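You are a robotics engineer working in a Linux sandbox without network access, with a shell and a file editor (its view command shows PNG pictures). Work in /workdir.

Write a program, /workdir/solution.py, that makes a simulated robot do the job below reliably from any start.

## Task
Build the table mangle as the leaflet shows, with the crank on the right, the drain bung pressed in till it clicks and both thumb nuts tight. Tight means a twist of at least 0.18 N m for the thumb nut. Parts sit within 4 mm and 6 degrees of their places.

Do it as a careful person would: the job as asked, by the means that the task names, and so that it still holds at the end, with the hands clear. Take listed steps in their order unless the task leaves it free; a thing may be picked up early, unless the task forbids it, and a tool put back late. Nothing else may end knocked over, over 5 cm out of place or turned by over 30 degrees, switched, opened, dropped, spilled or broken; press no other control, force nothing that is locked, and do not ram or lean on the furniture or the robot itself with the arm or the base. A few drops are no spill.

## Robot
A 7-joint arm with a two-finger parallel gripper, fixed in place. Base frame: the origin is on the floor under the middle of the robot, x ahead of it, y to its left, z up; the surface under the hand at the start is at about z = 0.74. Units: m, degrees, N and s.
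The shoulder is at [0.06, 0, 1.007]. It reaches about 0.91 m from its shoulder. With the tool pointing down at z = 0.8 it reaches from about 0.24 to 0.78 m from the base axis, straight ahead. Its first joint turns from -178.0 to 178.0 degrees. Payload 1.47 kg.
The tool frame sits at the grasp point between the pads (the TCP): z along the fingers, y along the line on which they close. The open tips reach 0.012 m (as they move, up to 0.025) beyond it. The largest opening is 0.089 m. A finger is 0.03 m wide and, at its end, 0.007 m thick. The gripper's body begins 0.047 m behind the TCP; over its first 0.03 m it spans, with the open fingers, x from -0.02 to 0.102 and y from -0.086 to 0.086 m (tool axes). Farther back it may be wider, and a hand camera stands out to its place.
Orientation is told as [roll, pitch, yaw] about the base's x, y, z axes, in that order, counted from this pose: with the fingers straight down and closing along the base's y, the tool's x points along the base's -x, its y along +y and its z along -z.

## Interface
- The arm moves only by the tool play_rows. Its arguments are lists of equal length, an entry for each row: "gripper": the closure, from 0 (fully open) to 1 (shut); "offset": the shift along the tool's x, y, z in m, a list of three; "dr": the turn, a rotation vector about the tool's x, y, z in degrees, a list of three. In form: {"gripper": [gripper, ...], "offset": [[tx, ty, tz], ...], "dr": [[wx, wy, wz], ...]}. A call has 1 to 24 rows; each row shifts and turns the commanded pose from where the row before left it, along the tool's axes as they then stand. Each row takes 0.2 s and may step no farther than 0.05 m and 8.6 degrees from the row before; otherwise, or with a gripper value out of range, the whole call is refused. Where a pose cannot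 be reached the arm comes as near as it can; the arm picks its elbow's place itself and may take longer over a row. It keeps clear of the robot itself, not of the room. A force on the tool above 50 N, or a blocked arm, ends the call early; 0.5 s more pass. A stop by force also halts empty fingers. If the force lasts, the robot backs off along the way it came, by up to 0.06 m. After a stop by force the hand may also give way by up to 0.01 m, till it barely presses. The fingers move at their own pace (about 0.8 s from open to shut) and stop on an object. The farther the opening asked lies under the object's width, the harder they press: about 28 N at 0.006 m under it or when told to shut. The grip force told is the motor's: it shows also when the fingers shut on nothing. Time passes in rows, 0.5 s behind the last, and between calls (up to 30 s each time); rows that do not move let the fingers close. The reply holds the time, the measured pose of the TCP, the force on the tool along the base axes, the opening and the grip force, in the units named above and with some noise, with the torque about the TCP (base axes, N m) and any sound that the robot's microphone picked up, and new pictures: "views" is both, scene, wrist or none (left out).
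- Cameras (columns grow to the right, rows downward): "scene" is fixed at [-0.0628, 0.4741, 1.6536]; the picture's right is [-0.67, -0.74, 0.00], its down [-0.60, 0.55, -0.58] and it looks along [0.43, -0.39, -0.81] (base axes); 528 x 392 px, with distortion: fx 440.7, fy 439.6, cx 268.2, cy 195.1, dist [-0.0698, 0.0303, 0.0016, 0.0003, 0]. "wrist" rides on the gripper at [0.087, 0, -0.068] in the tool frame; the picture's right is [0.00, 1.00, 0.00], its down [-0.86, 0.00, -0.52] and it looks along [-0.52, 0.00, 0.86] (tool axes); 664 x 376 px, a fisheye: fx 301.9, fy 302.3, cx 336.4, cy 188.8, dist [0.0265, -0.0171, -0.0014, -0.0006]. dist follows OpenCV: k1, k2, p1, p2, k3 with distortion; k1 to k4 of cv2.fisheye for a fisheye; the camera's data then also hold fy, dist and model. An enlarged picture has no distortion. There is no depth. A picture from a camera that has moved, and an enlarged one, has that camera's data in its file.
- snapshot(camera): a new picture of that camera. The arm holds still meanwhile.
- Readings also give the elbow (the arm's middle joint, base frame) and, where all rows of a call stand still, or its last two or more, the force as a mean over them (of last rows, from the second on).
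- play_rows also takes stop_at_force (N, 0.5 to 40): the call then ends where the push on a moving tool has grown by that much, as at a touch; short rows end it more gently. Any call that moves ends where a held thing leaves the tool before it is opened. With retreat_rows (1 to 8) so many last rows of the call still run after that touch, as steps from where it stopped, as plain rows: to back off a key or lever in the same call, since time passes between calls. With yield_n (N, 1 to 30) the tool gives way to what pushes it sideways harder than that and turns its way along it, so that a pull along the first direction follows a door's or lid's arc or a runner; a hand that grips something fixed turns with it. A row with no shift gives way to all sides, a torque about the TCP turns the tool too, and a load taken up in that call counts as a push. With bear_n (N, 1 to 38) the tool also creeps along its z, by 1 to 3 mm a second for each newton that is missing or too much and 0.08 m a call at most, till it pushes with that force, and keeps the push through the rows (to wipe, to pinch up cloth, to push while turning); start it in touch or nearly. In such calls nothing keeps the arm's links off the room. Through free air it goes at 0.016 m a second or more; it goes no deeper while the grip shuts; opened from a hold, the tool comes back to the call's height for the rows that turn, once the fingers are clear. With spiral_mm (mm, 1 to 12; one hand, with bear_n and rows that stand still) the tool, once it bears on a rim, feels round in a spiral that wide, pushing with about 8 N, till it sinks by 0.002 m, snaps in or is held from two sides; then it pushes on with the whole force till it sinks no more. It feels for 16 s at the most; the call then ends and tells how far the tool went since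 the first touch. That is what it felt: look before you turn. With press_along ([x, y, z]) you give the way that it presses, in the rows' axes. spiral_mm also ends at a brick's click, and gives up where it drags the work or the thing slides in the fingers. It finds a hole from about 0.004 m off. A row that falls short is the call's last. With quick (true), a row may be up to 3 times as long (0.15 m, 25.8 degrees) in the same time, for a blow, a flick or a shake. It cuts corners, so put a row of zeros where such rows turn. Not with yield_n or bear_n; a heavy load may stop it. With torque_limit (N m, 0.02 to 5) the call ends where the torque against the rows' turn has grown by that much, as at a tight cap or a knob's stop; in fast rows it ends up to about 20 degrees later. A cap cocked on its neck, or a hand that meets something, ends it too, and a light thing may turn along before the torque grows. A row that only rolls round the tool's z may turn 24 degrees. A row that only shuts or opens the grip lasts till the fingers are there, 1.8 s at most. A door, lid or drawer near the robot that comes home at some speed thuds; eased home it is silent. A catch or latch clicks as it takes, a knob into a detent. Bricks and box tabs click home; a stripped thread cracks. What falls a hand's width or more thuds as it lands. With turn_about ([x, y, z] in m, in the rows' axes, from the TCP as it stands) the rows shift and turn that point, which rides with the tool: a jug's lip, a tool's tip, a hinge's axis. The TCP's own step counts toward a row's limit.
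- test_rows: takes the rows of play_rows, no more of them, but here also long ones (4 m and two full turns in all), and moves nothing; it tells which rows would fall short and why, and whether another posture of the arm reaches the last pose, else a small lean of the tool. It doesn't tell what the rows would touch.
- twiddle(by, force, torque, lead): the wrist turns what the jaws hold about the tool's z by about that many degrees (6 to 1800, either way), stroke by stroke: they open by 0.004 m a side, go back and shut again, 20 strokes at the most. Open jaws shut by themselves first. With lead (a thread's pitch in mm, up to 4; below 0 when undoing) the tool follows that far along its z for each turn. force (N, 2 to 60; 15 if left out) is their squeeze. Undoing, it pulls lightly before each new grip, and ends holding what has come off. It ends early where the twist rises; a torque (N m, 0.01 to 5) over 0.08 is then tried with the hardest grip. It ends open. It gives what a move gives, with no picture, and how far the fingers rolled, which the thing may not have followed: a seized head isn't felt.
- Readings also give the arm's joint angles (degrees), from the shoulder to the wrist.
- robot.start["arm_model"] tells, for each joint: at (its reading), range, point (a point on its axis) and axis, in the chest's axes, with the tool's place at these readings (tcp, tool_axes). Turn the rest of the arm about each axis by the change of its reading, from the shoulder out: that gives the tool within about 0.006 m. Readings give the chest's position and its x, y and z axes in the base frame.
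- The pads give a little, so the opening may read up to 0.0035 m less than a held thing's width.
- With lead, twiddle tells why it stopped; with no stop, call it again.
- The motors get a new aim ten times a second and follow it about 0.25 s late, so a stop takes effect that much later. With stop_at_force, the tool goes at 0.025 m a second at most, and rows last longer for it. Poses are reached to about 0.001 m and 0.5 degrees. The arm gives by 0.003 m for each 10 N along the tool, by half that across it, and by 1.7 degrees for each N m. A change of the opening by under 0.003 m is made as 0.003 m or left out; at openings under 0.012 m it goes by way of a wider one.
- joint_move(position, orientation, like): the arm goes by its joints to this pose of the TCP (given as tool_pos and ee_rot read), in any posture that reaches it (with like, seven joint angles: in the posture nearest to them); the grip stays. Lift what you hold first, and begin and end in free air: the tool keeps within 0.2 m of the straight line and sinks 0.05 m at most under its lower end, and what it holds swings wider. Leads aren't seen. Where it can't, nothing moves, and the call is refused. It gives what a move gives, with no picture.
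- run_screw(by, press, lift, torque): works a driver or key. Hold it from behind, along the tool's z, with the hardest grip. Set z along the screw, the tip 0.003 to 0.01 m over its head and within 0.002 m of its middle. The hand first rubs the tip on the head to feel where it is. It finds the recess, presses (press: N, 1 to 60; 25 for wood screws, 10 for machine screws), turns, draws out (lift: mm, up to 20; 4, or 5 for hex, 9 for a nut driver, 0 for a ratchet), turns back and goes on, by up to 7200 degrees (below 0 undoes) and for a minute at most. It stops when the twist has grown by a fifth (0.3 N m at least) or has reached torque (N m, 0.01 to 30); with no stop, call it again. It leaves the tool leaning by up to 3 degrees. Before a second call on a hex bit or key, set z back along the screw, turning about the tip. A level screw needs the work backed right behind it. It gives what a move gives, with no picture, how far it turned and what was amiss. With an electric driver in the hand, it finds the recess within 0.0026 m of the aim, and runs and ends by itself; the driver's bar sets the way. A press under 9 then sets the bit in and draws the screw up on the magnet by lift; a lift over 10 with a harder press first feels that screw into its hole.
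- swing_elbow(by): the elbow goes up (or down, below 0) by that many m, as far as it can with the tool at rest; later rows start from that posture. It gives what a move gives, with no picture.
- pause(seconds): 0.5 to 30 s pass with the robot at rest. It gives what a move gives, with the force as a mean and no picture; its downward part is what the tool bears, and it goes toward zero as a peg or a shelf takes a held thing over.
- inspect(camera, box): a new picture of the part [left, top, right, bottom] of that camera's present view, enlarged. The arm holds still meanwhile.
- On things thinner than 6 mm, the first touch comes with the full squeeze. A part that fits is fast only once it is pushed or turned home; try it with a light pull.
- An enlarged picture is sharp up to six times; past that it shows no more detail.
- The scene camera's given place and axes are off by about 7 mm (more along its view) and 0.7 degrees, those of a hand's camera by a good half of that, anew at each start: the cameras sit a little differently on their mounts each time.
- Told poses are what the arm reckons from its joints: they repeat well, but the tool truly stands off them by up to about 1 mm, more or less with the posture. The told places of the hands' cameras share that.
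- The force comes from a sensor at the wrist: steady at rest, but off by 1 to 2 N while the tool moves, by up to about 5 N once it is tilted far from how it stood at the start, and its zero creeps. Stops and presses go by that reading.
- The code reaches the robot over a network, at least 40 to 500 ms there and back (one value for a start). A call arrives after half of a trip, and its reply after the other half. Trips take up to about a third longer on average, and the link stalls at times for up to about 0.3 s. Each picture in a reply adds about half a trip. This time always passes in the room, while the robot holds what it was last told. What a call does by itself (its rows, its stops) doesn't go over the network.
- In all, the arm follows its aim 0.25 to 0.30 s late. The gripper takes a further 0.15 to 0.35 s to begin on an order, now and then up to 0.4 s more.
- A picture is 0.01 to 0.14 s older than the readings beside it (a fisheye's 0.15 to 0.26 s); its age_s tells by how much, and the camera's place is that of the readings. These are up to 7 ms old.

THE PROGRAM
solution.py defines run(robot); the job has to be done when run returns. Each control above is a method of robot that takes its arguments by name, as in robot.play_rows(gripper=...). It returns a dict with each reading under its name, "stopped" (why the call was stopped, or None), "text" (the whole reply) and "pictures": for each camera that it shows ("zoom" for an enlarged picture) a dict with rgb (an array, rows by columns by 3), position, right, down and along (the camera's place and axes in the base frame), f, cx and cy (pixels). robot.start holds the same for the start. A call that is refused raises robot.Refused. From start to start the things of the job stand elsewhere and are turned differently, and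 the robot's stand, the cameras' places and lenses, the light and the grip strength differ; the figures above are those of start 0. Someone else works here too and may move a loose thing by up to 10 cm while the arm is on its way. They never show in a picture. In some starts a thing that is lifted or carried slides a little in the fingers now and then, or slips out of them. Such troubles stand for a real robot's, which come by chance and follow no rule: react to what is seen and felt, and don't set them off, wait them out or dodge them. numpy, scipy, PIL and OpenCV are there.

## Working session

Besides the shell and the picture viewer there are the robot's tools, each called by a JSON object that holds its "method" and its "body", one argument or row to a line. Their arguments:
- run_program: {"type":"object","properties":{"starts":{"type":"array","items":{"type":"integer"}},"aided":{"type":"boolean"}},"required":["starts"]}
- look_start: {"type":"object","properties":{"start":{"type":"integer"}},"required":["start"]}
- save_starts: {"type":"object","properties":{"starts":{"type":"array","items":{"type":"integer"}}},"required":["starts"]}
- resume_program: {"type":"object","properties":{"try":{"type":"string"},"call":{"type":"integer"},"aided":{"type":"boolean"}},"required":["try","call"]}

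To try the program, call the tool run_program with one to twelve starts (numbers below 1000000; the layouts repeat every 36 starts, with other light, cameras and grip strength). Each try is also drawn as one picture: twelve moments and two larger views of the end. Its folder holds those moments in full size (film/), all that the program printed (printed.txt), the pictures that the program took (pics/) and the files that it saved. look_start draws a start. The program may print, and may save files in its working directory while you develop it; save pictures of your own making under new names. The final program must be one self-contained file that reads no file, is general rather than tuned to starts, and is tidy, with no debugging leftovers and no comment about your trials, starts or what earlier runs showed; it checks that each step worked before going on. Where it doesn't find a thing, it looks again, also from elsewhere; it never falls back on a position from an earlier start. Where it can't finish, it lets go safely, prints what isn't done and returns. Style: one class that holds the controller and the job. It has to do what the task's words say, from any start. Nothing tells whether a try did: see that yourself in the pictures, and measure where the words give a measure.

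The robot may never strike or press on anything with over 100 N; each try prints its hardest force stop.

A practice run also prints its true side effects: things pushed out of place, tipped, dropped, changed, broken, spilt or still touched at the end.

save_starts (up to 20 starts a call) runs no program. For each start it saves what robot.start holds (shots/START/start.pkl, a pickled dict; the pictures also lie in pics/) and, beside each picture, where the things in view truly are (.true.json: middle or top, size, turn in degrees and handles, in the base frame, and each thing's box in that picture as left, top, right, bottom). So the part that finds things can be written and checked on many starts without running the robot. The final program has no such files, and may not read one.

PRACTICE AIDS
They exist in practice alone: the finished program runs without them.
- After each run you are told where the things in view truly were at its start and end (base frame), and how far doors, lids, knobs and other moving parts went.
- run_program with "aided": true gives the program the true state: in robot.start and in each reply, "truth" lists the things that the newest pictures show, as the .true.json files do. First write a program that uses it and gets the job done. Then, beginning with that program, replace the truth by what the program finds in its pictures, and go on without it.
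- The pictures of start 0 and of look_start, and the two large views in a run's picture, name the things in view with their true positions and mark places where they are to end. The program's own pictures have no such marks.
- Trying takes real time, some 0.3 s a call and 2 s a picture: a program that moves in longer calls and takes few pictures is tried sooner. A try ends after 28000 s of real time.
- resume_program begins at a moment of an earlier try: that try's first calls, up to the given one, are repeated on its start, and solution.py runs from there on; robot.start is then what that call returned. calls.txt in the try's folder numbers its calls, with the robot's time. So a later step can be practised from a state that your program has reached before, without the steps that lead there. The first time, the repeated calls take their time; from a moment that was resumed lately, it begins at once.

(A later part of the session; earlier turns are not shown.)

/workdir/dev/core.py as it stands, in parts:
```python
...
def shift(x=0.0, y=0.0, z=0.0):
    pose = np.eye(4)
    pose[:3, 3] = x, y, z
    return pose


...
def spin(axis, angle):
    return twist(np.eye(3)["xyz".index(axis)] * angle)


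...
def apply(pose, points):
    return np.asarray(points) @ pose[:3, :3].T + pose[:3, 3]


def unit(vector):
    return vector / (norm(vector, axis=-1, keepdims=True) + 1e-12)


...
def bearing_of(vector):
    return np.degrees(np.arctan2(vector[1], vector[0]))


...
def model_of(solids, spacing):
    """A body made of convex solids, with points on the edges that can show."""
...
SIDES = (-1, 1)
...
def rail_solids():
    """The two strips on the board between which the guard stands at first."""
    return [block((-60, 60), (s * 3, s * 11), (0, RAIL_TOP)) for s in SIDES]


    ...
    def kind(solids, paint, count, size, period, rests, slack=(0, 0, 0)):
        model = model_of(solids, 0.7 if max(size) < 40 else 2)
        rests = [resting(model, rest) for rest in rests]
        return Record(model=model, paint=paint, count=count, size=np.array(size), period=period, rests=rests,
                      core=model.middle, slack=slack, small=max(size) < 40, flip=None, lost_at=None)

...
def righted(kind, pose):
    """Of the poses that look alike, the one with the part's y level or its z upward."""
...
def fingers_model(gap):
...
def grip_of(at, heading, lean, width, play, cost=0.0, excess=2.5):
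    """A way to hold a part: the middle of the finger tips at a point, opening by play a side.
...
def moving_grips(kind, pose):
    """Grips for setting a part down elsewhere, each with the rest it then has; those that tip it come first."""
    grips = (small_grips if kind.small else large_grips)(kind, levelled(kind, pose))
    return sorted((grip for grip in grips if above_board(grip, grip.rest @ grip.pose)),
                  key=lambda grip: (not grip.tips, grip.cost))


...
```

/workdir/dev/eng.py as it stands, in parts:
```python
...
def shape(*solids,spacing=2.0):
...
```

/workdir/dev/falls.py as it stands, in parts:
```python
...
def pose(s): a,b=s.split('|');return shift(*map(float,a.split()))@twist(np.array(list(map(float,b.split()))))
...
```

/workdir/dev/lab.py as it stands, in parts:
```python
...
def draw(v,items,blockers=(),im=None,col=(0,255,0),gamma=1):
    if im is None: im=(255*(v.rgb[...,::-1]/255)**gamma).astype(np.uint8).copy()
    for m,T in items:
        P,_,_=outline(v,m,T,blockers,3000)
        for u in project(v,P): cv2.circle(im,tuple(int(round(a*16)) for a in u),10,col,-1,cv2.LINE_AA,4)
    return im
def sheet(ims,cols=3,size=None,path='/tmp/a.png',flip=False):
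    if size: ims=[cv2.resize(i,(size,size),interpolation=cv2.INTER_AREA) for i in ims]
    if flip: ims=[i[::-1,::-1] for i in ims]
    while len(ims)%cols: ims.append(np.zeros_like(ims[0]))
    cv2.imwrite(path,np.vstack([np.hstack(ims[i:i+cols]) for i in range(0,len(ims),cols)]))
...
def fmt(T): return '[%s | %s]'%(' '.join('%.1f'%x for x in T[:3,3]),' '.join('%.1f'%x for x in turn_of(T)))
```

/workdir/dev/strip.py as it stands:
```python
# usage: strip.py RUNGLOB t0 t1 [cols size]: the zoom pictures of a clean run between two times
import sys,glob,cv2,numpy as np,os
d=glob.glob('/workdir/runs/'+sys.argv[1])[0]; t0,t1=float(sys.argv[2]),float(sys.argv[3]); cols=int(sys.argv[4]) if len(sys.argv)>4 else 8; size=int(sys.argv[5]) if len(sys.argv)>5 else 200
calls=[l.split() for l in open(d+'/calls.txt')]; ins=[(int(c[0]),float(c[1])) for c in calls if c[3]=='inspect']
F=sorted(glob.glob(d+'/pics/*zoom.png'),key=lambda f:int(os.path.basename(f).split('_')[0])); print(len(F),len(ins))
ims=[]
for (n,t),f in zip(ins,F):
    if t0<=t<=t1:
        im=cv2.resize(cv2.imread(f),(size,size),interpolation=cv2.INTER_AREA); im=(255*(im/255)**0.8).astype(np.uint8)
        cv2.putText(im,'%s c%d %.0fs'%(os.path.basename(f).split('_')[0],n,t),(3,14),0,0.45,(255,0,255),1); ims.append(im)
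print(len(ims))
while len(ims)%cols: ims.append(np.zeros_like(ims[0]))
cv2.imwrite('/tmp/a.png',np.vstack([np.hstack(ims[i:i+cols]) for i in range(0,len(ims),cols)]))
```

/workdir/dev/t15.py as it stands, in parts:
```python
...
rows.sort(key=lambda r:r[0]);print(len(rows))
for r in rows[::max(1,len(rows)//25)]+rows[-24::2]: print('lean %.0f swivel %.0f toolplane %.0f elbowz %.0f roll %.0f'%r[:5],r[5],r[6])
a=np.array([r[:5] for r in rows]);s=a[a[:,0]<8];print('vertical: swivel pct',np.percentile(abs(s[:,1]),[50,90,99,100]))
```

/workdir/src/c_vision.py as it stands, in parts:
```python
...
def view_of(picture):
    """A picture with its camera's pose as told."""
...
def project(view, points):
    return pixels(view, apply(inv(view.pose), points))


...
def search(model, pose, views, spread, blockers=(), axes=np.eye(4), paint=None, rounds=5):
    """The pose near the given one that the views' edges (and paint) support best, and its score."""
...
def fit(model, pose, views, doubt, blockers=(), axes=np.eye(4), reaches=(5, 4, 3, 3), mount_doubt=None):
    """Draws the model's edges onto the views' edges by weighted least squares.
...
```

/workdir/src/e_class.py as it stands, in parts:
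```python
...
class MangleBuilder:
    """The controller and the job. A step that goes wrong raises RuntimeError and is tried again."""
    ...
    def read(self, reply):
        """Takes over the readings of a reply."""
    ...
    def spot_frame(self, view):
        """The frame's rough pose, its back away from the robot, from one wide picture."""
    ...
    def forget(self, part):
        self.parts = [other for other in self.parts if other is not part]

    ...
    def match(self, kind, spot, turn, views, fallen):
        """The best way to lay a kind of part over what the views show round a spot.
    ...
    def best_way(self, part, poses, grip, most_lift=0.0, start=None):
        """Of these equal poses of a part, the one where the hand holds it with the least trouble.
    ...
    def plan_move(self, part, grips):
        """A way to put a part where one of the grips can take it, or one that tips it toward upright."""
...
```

View /tmp/a.png

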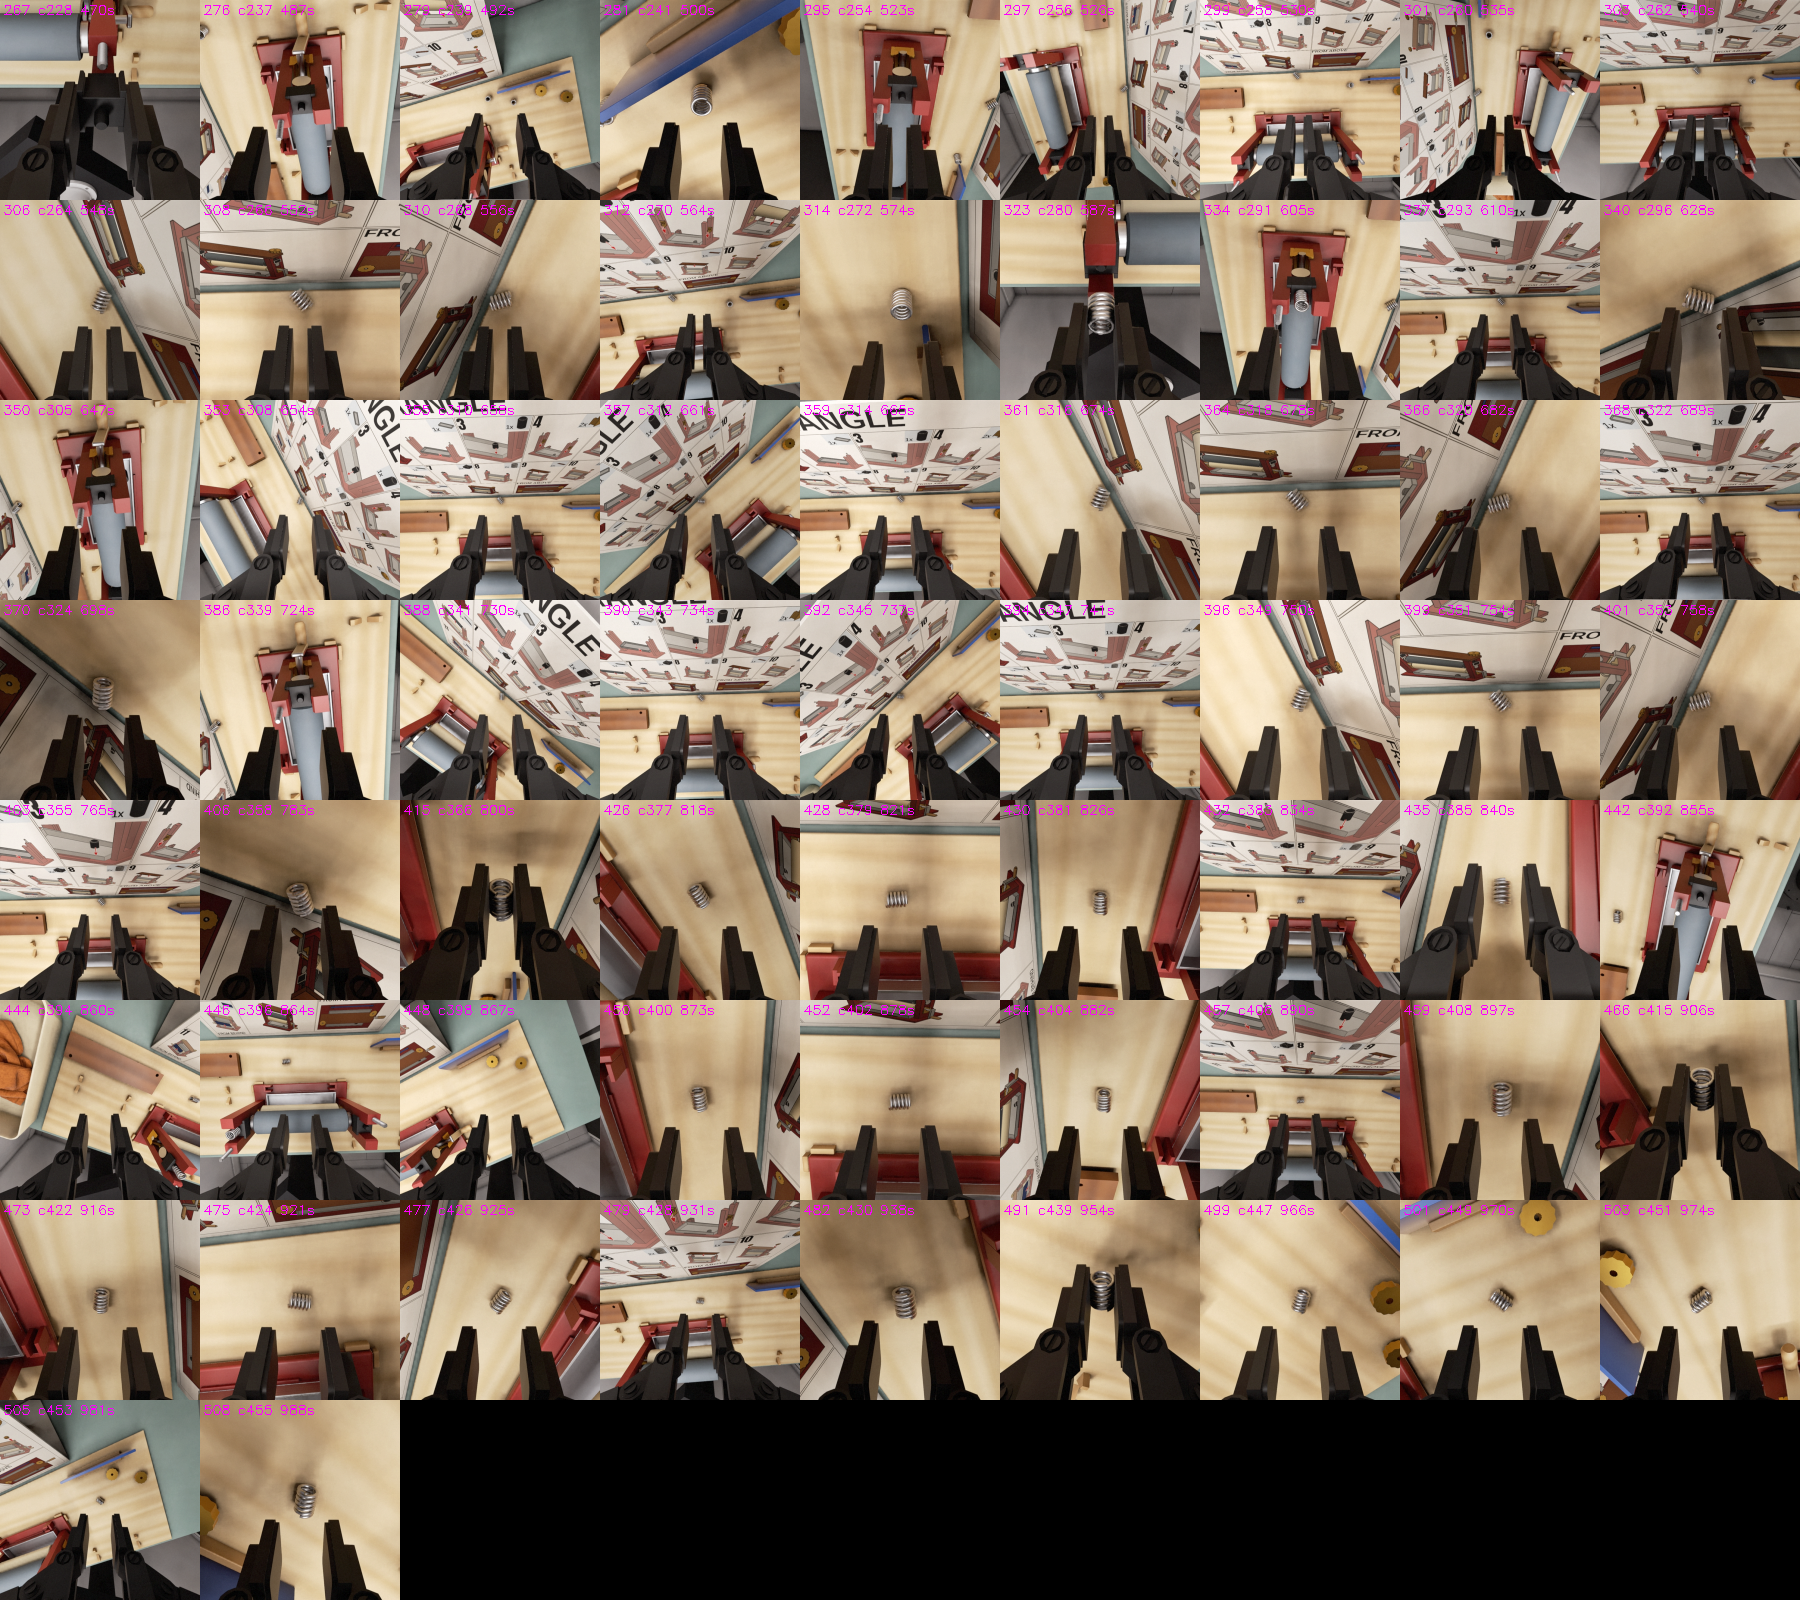

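```bash
cd /workdir && python3 dev/strip.py 047_start78 985 1760 10 180
```

```text
221 221
98
```

View /tmp/a.png

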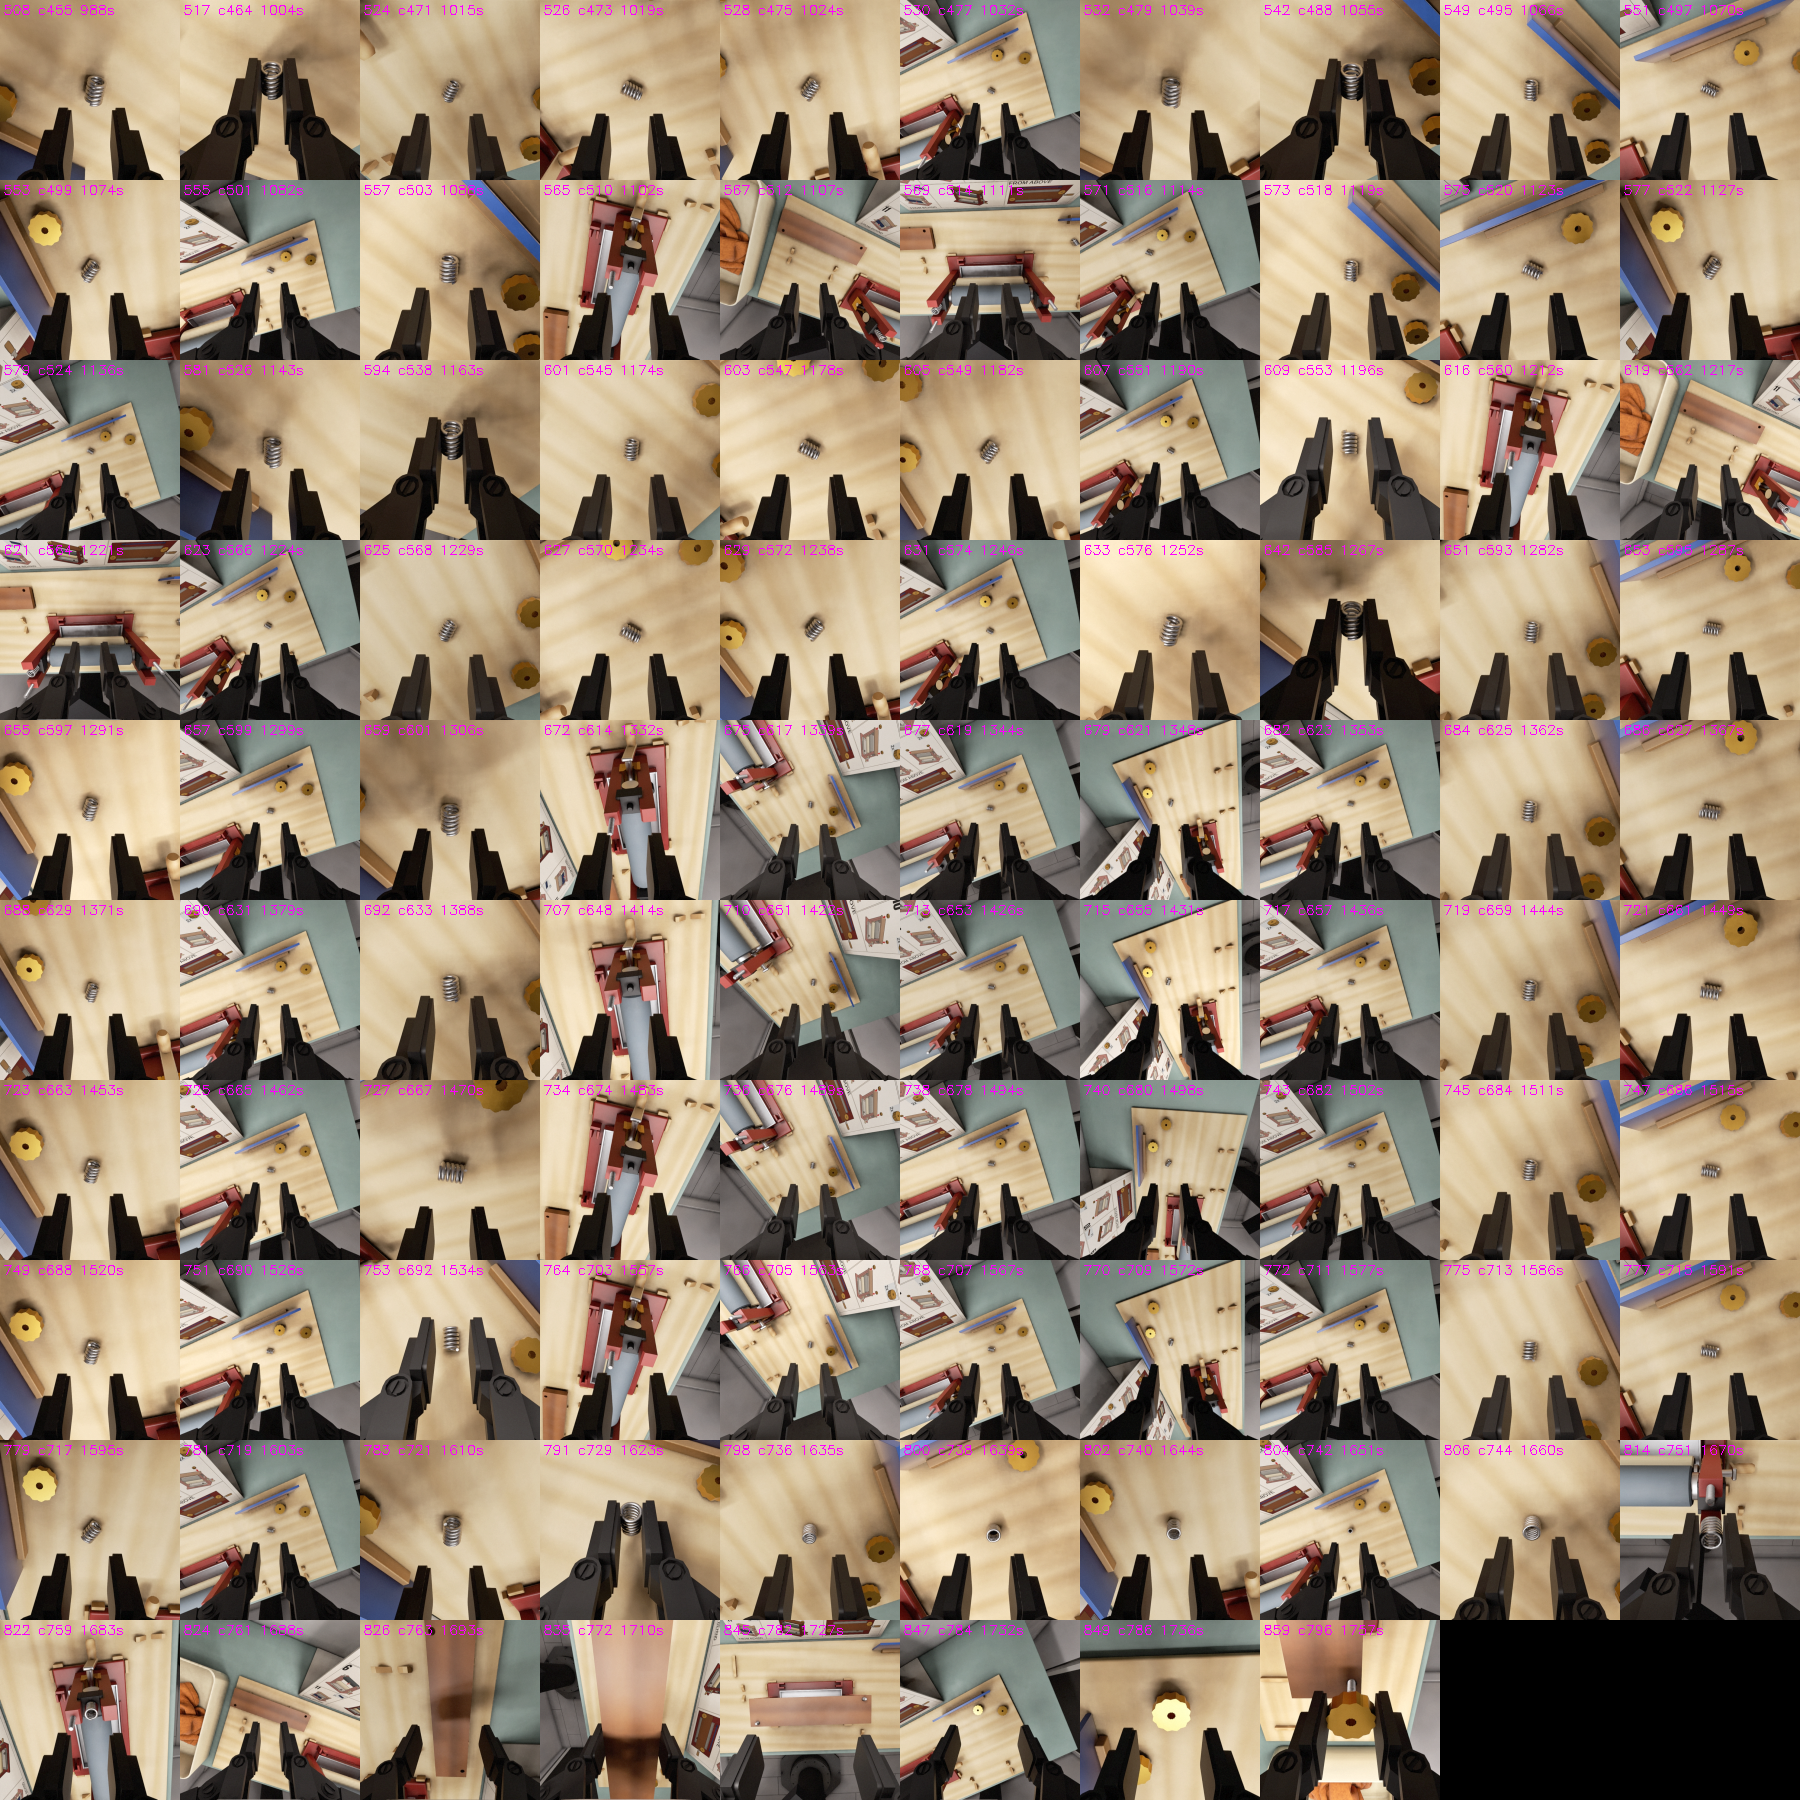

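```bash
cd /workdir && cat > dev/clean.py <<'E'
exec(open('/workdir/dev/lab.py').read())
def clean(run):
    """builder and picture loader for a run of the clean build"""
    d=glob.glob('/workdir/runs/'+run)[0]
    def load(n,c='zoom'):
        j=json.load(open('%s/pics/%03d_%s.json'%(d,n,c))); j['rgb']=cv2.imread('%s/pics/%03d_%s.png'%(d,n,c))[...,::-1].copy(); return j
    class R: start=pickle.load(open('/workdir/shots/0/start.pkl','rb'))
    b=MangleBuilder(R); nominal=b.camera
    N=sorted(int(os.path.basename(f).split('_')[0]) for f in glob.glob(d+'/pics/*zoom.png'))
    wide=view_of(load(0,'wrist'))
    def view(n,gap=None):
        j=load(n); v=view_of(j); v.rgb=j['rgb']; v.n=n; v.told=v.pose; return v
    b.frame=b.spot_frame(view_of(load(0,'scene')))
    views=[]
    for n in N[:5]:
        views.append(view(n)); v=views[-1]; v.fingers=[(fingers_model(89),v.told@inv(nominal))]
        b.frame,_=search(b.frame_model,b.frame,views,(45,45,0,0,0,5) if len(views)==1 else (10,10,0,0,0,2),paint='red',rounds=6)
    f=fit(b.frame_model,b.frame,views,(10,10,0.5,0,0,3),reaches=(16,12,9,7,5,4,3,3),mount_doubt=(4,4,8,0.7,0.7,0.7))
    b.frame=f.pose; mount=inv(views[-1].told)@views[-1].pose; print('frame',fmt(b.frame),f.support,'mount',fmt(mount))
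    def get(n,gap=24):
        v=view(n); v.pose=v.told@mount; v.tool=v.told@inv(nominal); v.fingers=[(fingers_model(gap),v.tool)]; return v
    return b,get,N
E
cat runs/047_start78/pics/473_zoom.json | head -c 700; echo; cat > /tmp/s1.py <<'E'
exec(open('/workdir/dev/clean.py').read())
b,get,N=clean('047_start78')
k=b.kinds['spring']; ims=[]
def meet(views):
    A=np.zeros((3,3));c=np.zeros(3)
    for v in views:
        r=unit(v.pose[:3,:3]@np.r_[(v.size/2-v.centre)/v.focal,1]); M=np.eye(3)-np.outer(r,r); A+=M;c+=M@v.pose[:3,3]
    return np.linalg.solve(A,c)
for tri in [(306,308,310),(361,364,366),(426,428,430),(450,452,454),(473,475,477),(499,501,503),(524,526,528),(549,551,553),(573,575,577),(601,603,605),(625,627,629),(651,653,655),(684,686,688),(719,721,723),(745,747,749),(775,777,779)]:
    V=[get(n) for n in tri]; m=meet(V)
    f=b.match(k,m,0,V,True); P=inv(b.frame)@f.pose
    print(tri,'aim',apply(inv(b.frame),m).round(1),'core',apply(P,k.core).round(1),'axis',P[:3,2].round(2),'tilt %.0f'%np.degrees(np.arcsin(P[2,2])),'merit %.2f sup %.2f'%(f.merit,f.support))
    for v in V:
        im=draw(v,[(k.model,f.pose)]); c=project(v,m).astype(int); ims.append(cv2.resize(im[max(c[1]-90,0):c[1]+90,max(c[0]-90,0):c[0]+90],(200,200)))
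sheet(ims,9)
E
python3 /tmp/s1.py
```

```text
{"position": [0.4821, 0.5209, 0.9397], "right": [0.8381, 0.5455, -0.0026], "down": [0.466, -0.7136, 0.5232], "along": [0.2836, -0.4397, -0.8523], "f": 749.5, "cx": 339.4, "cy": 340.4, "age_s": 0.173}
frame [411.9 381.3 749.0 | 0.0 0.0 -45.0] 0.8274296094459582 mount [1.3 1.5 1.0 | 0.1 -0.1 -0.1]
(306, 308, 310) aim [  1.7 176.2   4.5] core [  1.9 178.1   1.8] axis [-0.04  0.12  0.99] tilt 83 merit 0.64 sup 0.69
(361, 364, 366) aim [  4.9 175.8   3.1] core [  2.2 176.1   8.8] axis [0. 0. 1.] tilt nan merit 0.66 sup 0.65
(426, 428, 430) aim [-30.5 124.6   8.8] core [-33.8 125.9   6.9] axis [0. 0. 1.] tilt nan merit 0.59 sup 0.69
(450, 452, 454) aim [-33.7 126.9   8.4] core [-33.2 124.7   6.8] axis [1.   0.07 0.  ] tilt 0 merit 0.67 sup 0.73
(473, 475, 477) aim [ 59.7 124.7   5.9] core [ 61.1 125.8   4.7] axis [-0.95  0.31  0.  ] tilt 0 merit 0.44 sup 0.52
(499, 501, 503) aim [239.5  65.    5.9] core [242.5  65.4   6.9] axis [ 0.56 -0.83  0.  ] tilt 0 merit 0.41 sup 0.54
(524, 526, 528) aim [239.3  34.7   6.3] core [240.2  33.9   4.6] axis [ 0.66 -0.75  0.  ] tilt 0 merit 0.58 sup 0.69
(549, 551, 553) aim [239.4  95.1   6.2] core [239.2  96.2   7.4] axis [-0.6  0.8  0. ] tilt 0 merit 0.62 sup 0.57
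(573, 575, 577) aim [237.7  97.2   9.2] core [240.7  95.5   4.4] axis [ 0.68 -0.74  0.  ] tilt 0 merit 0.46 sup 0.59
(601, 603, 605) aim [269.6  35.    5.4] core [270.7  36.7   6.3] axis [-0.59  0.81  0.  ] tilt 0 merit 0.54 sup 0.58
(625, 627, 629) aim [270.5  40.1   8.4] core [271.3  37.9   6.1] axis [-0.48  0.88  0.  ] tilt 0 merit 0.41 sup 0.54
(651, 653, 655) aim [240.1  65.    6.5] core [242.5  65.4   5.1] axis [ 0.77 -0.64  0.  ] tilt 0 merit 0.49 sup 0.57
(684, 686, 688) aim [243.   66.4   2.8] core [242.1  65.1   4.8] axis [ 0.81 -0.59  0.  ] tilt 0 merit 0.46 sup 0.56
(719, 721, 723) aim [247.2  73.4   5.4] core [245.9  72.1   6.9] axis [ 0.83 -0.56  0.  ] tilt 0 merit 0.66 sup 0.70
(745, 747, 749) aim [247.8  73.    4.9] core [246.7  72.9   7.4] axis [-0.73  0.68  0.  ] tilt 0 merit 0.57 sup 0.54
(775, 777, 779) aim [247.1  73.4   4.9] core [246.5  72.7   7.8] axis [ 0.8 -0.6  0. ] tilt 0 merit 0.57 sup 0.56/tmp/s1.py:12: RuntimeWarning: invalid value encountered in arcsin
  print(tri,'aim',apply(inv(b.frame),m).round(1),'core',apply(P,k.core).round(1),'axis',P[:3,2].round(2),'tilt %.0f'%np.degrees(np.arcsin(P[2,2])),'merit %.2f sup %.2f'%(f.merit,f.support))
```

View /tmp/a.png

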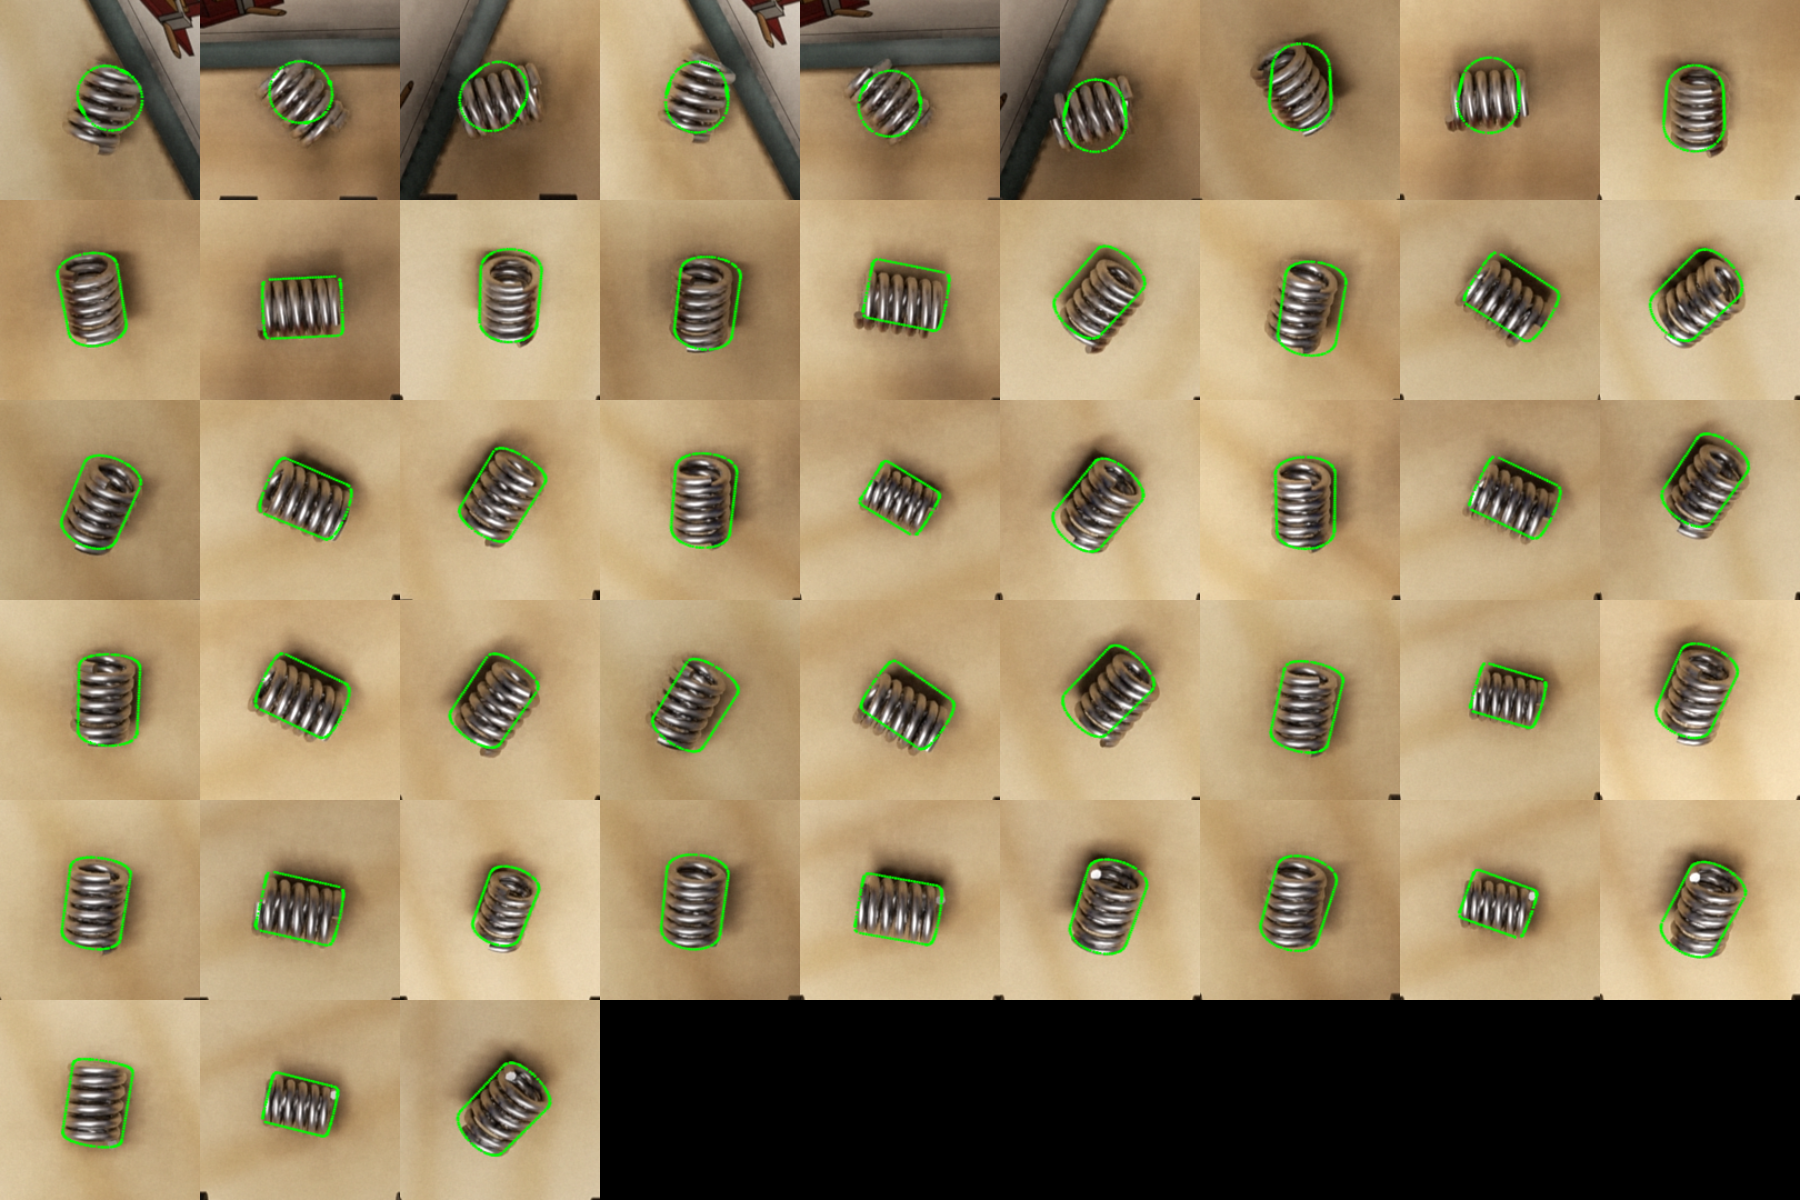

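```bash
cd /workdir && cat > /tmp/s2.py <<'E'
exec(open('/workdir/dev/clean.py').read())
b,get,N=clean('047_start78')
ims=[]
for n in [459,466,482,491,508,517,532,542,581,594,633,642,783,791,405,415]:
    if n not in N: n=min(N,key=lambda m:abs(m-n))
    v=get(n); T=inv(b.frame)@v.tool
    print(n,T[:3,3].round(1),'z',T[:3,2].round(2),'x',T[:3,0].round(2),'lean %.0f'%np.degrees(np.arccos(-T[2,2])))
    im=draw(v,[],gamma=0.7); h=im.shape[0]; im=im[h//4:3*h//4,h//4:3*h//4].copy(); im=cv2.resize(im,(300,300)); cv2.putText(im,str(n),(5,22),0,0.8,(255,0,255),2); ims.append(im)
sheet(ims,6)
E
python3 /tmp/s2.py
```

```text
frame [411.9 381.3 749.0 | 0.0 0.0 -45.0] 0.8274296094459582 mount [1.3 1.5 1.0 | 0.1 -0.1 -0.1]
459 [-34.9 125.1  73.2] z [-0.  0. -1.] x [-1.   -0.08  0.  ] lean 0
466 [ 58.6 126.   52.9] z [ 0.  0. -1.] x [-0.96  0.26  0.  ] lean 0
482 [ 61.  125.5  71.6] z [ 0. -0. -1.] x [ 0.92 -0.39  0.  ] lean 0
491 [240.1  65.7  54.2] z [ 0.  0. -1.] x [-0.46  0.89  0.  ] lean 0
508 [242.3  64.1  74.7] z [-0. -0. -1.] x [ 0.61 -0.79 -0.  ] lean 0
517 [239.6  35.6  53.6] z [ 0.  0. -1.] x [-0.6  0.8  0. ] lean 0
532 [240.3  33.7  71.7] z [-0.  0. -1.] x [ 0.67 -0.75 -0.01] lean 0
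542 [239.3  94.9  53. ] z [ 0. -0. -1.] x [-0.67  0.74 -0.01] lean 0
581 [241.2  94.8  73.8] z [ 0.01 -0.   -1.  ] x [ 0.69 -0.72  0.01] lean 0
594 [270.3  35.4  52.7] z [ 0.01 -0.   -1.  ] x [-0.55  0.83 -0.01] lean 0
633 [270.5  37.4  73.9] z [ 0.01 -0.   -1.  ] x [-0.73  0.69 -0.  ] lean 0
642 [240.4  64.2  52.8] z [ 0.  0. -1.] x [ 0.83 -0.56  0.  ] lean 0
783 [255.9  66.5  80.7] z [-0.24  0.14 -0.96] x [ 0.83 -0.48 -0.28] lean 16
791 [246.2  49.1  54.8] z [-0.25  0.72 -0.64] x [-0.21  0.61  0.77] lean 50
406 [  4.8 165.5  70.7] z [-0.  0. -1.] x [ 0.41 -0.91 -0.  ] lean 0
415 [-45.2 123.8  57.6] z [ 0.13  0.01 -0.99] x [-0.99 -0.07 -0.13] lean 8
```

```bash
cd /workdir && cat > /tmp/s3.py <<'E'
exec(open('/workdir/dev/clean.py').read())
b,get,N=clean('047_start78'); k=b.kinds['spring']
def add(n,T,placed): b.parts.append(Record(kind=b.kinds[n],pose=b.frame@T,placed=placed,fallen=False,views=[])); return b.parts[-1]
add('pan',shift(z=13.3),1);add('crank roller',shift(z=69)@spin('x',-90),1);add('plain roller',shift(z=113),1)
for s in SIDES: add('bearing',shift(s*105,0,50),1); add('block',shift(s*105,0,124),1)
add('spring',shift(-105,0,148),1); add('guard',shift(270,155,0),0); add('bar',shift(-275,120,8),0)
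for p in ((705,258),(725,188)): add('nut',shift(*apply(inv(b.frame),[*p,749])),0)
b.stands=[(p.kind.model,p.pose) for p in b.parts if p.kind.name in('guard','bar')]+[(b.kinds['crank roller'].model,b.frame@shift(225,-103,25)),(b.kinds['plain roller'].model,b.frame@shift(-270,40,27))]
b.rails=[(model_of(rail_solids(),2),b.frame@shift(270,155))]
grips=[grip_of((x, 0, 16.5), 0, lean, 15.6, 3, abs(x) / 4) for x, lean in product((0, -5, 5), (0, -8, 8))]
def lying(c,ax): return righted(k,shift(*c)@spin('z',bearing_of(ax))@spin('y',90)@shift(*-k.core))
import collections
for c,ax in [((-33.2,124.7,6.8),(1,.07)),((61.1,125.8,4.7),(-.95,.31)),((61.1,125.8,7.7),(-.95,.31)),((242.5,65.4,6.9),(.56,-.83)),((242.5,65.4,7.7),(.56,-.83)),((240.2,33.9,4.6),(.66,-.75)),((240.2,33.9,7.7),(.66,-.75)),((239.2,96.2,7.4),(-.6,.8)),((270.7,36.7,6.3),(-.59,.81)),((270.7,36.7,7.7),(-.59,.81))]:
  for flip in (1,-1):
    p=add('spring',lying(c,flip*np.array(ax)),0); t=time.time()
    G=[g for g in moving_grips(k,p.pose) if g.tips]
    ok=[g for g in G if b.best_way(p,[p.pose],g).cost<np.inf]
    pl=b.plan_move(p,grips)
    print(c,ax,flip,'tips',len(G),'ok',len(ok),'->',pl and (pl.grip.tips,fmt(inv(b.frame)@pl.put)),'%.1f'%(time.time()-t))
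    b.forget(p)
E
python3 /tmp/s3.py
```

```text
frame [411.9 381.3 749.0 | 0.0 0.0 -45.0] 0.8274296094459582 mount [1.3 1.5 1.0 | 0.1 -0.1 -0.1]
(-33.2, 124.7, 6.8) (1, 0.07) 1 tips 51 ok 0 -> (False, '[-49.4 127.6 7.7 | 11.0 -89.5 11.0]') 2.0
(-33.2, 124.7, 6.8) (1, 0.07) -1 tips 51 ok 1 -> (True, '[-181.1 -52.4 0.8 | 14.9 -9.7 113.3]') 1.9
(61.1, 125.8, 4.7) (-0.95, 0.31) 1 tips 51 ok 0 -> (False, '[-80.7 130.8 7.7 | 25.0 -87.5 25.0]') 1.6
(61.1, 125.8, 4.7) (-0.95, 0.31) -1 tips 51 ok 1 -> (True, '[241.3 -22.5 0.8 | 8.1 -13.5 61.6]') 1.9
(61.1, 125.8, 7.7) (-0.95, 0.31) 1 tips 51 ok 0 -> (False, '[-80.7 130.8 7.7 | 25.0 -87.5 25.0]') 1.5
(61.1, 125.8, 7.7) (-0.95, 0.31) -1 tips 51 ok 1 -> (True, '[241.3 -22.5 0.8 | 8.1 -13.5 61.6]') 1.8
(242.5, 65.4, 6.9) (0.56, -0.83) 1 tips 51 ok 1 -> (True, '[241.2 -22.5 0.8 | 8.4 -13.4 63.6]') 1.8
(242.5, 65.4, 6.9) (0.56, -0.83) -1 tips 51 ok 0 -> (False, '[232.4 102.8 7.7 | 100.2 -42.5 100.2]') 1.3
(242.5, 65.4, 7.7) (0.56, -0.83) 1 tips 51 ok 1 -> (True, '[241.2 -22.5 0.8 | 8.4 -13.4 63.6]') 1.9
(242.5, 65.4, 7.7) (0.56, -0.83) -1 tips 51 ok 0 -> (False, '[232.4 102.8 7.7 | 100.2 -42.5 100.2]') 1.4
(240.2, 33.9, 4.6) (0.66, -0.75) 1 tips 51 ok 1 -> (True, '[241.8 -22.8 0.8 | 6.7 -14.0 51.0]') 1.8
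(240.2, 33.9, 4.6) (0.66, -0.75) -1 tips 51 ok 0 -> (False, '[232.8 103.2 7.7 | 98.4 -44.5 98.4]') 1.3
(240.2, 33.9, 7.7) (0.66, -0.75) 1 tips 51 ok 1 -> (True, '[241.8 -22.8 0.8 | 6.7 -14.0 51.0]') 2.0
(240.2, 33.9, 7.7) (0.66, -0.75) -1 tips 51 ok 0 -> (False, '[232.8 103.2 7.7 | 98.4 -44.5 98.4]') 1.3
(239.2, 96.2, 7.4) (-0.6, 0.8) 1 tips 51 ok 0 -> (False, '[230.9 101.0 7.7 | 108.5 -32.3 108.5]') 1.4
(239.2, 96.2, 7.4) (-0.6, 0.8) -1 tips 51 ok 1 -> (True, '[240.6 -22.3 0.8 | 10.1 -12.7 76.4]') 1.8
(270.7, 36.7, 6.3) (-0.59, 0.81) 1 tips 51 ok 0 -> (False, '[263.6 73.8 7.7 | 94.9 -48.3 94.9]') 1.3
(270.7, 36.7, 6.3) (-0.59, 0.81) -1 tips 51 ok 1 -> (True, '[241.1 -22.4 0.8 | 8.6 -13.3 65.7]') 1.8
(270.7, 36.7, 7.7) (-0.59, 0.81) 1 tips 51 ok 0 -> (False, '[263.6 73.8 7.7 | 94.9 -48.3 94.9]') 1.3
(270.7, 36.7, 7.7) (-0.59, 0.81) -1 tips 51 ok 1 -> (True, '[241.1 -22.4 0.8 | 8.6 -13.3 65.7]') 1.8
```

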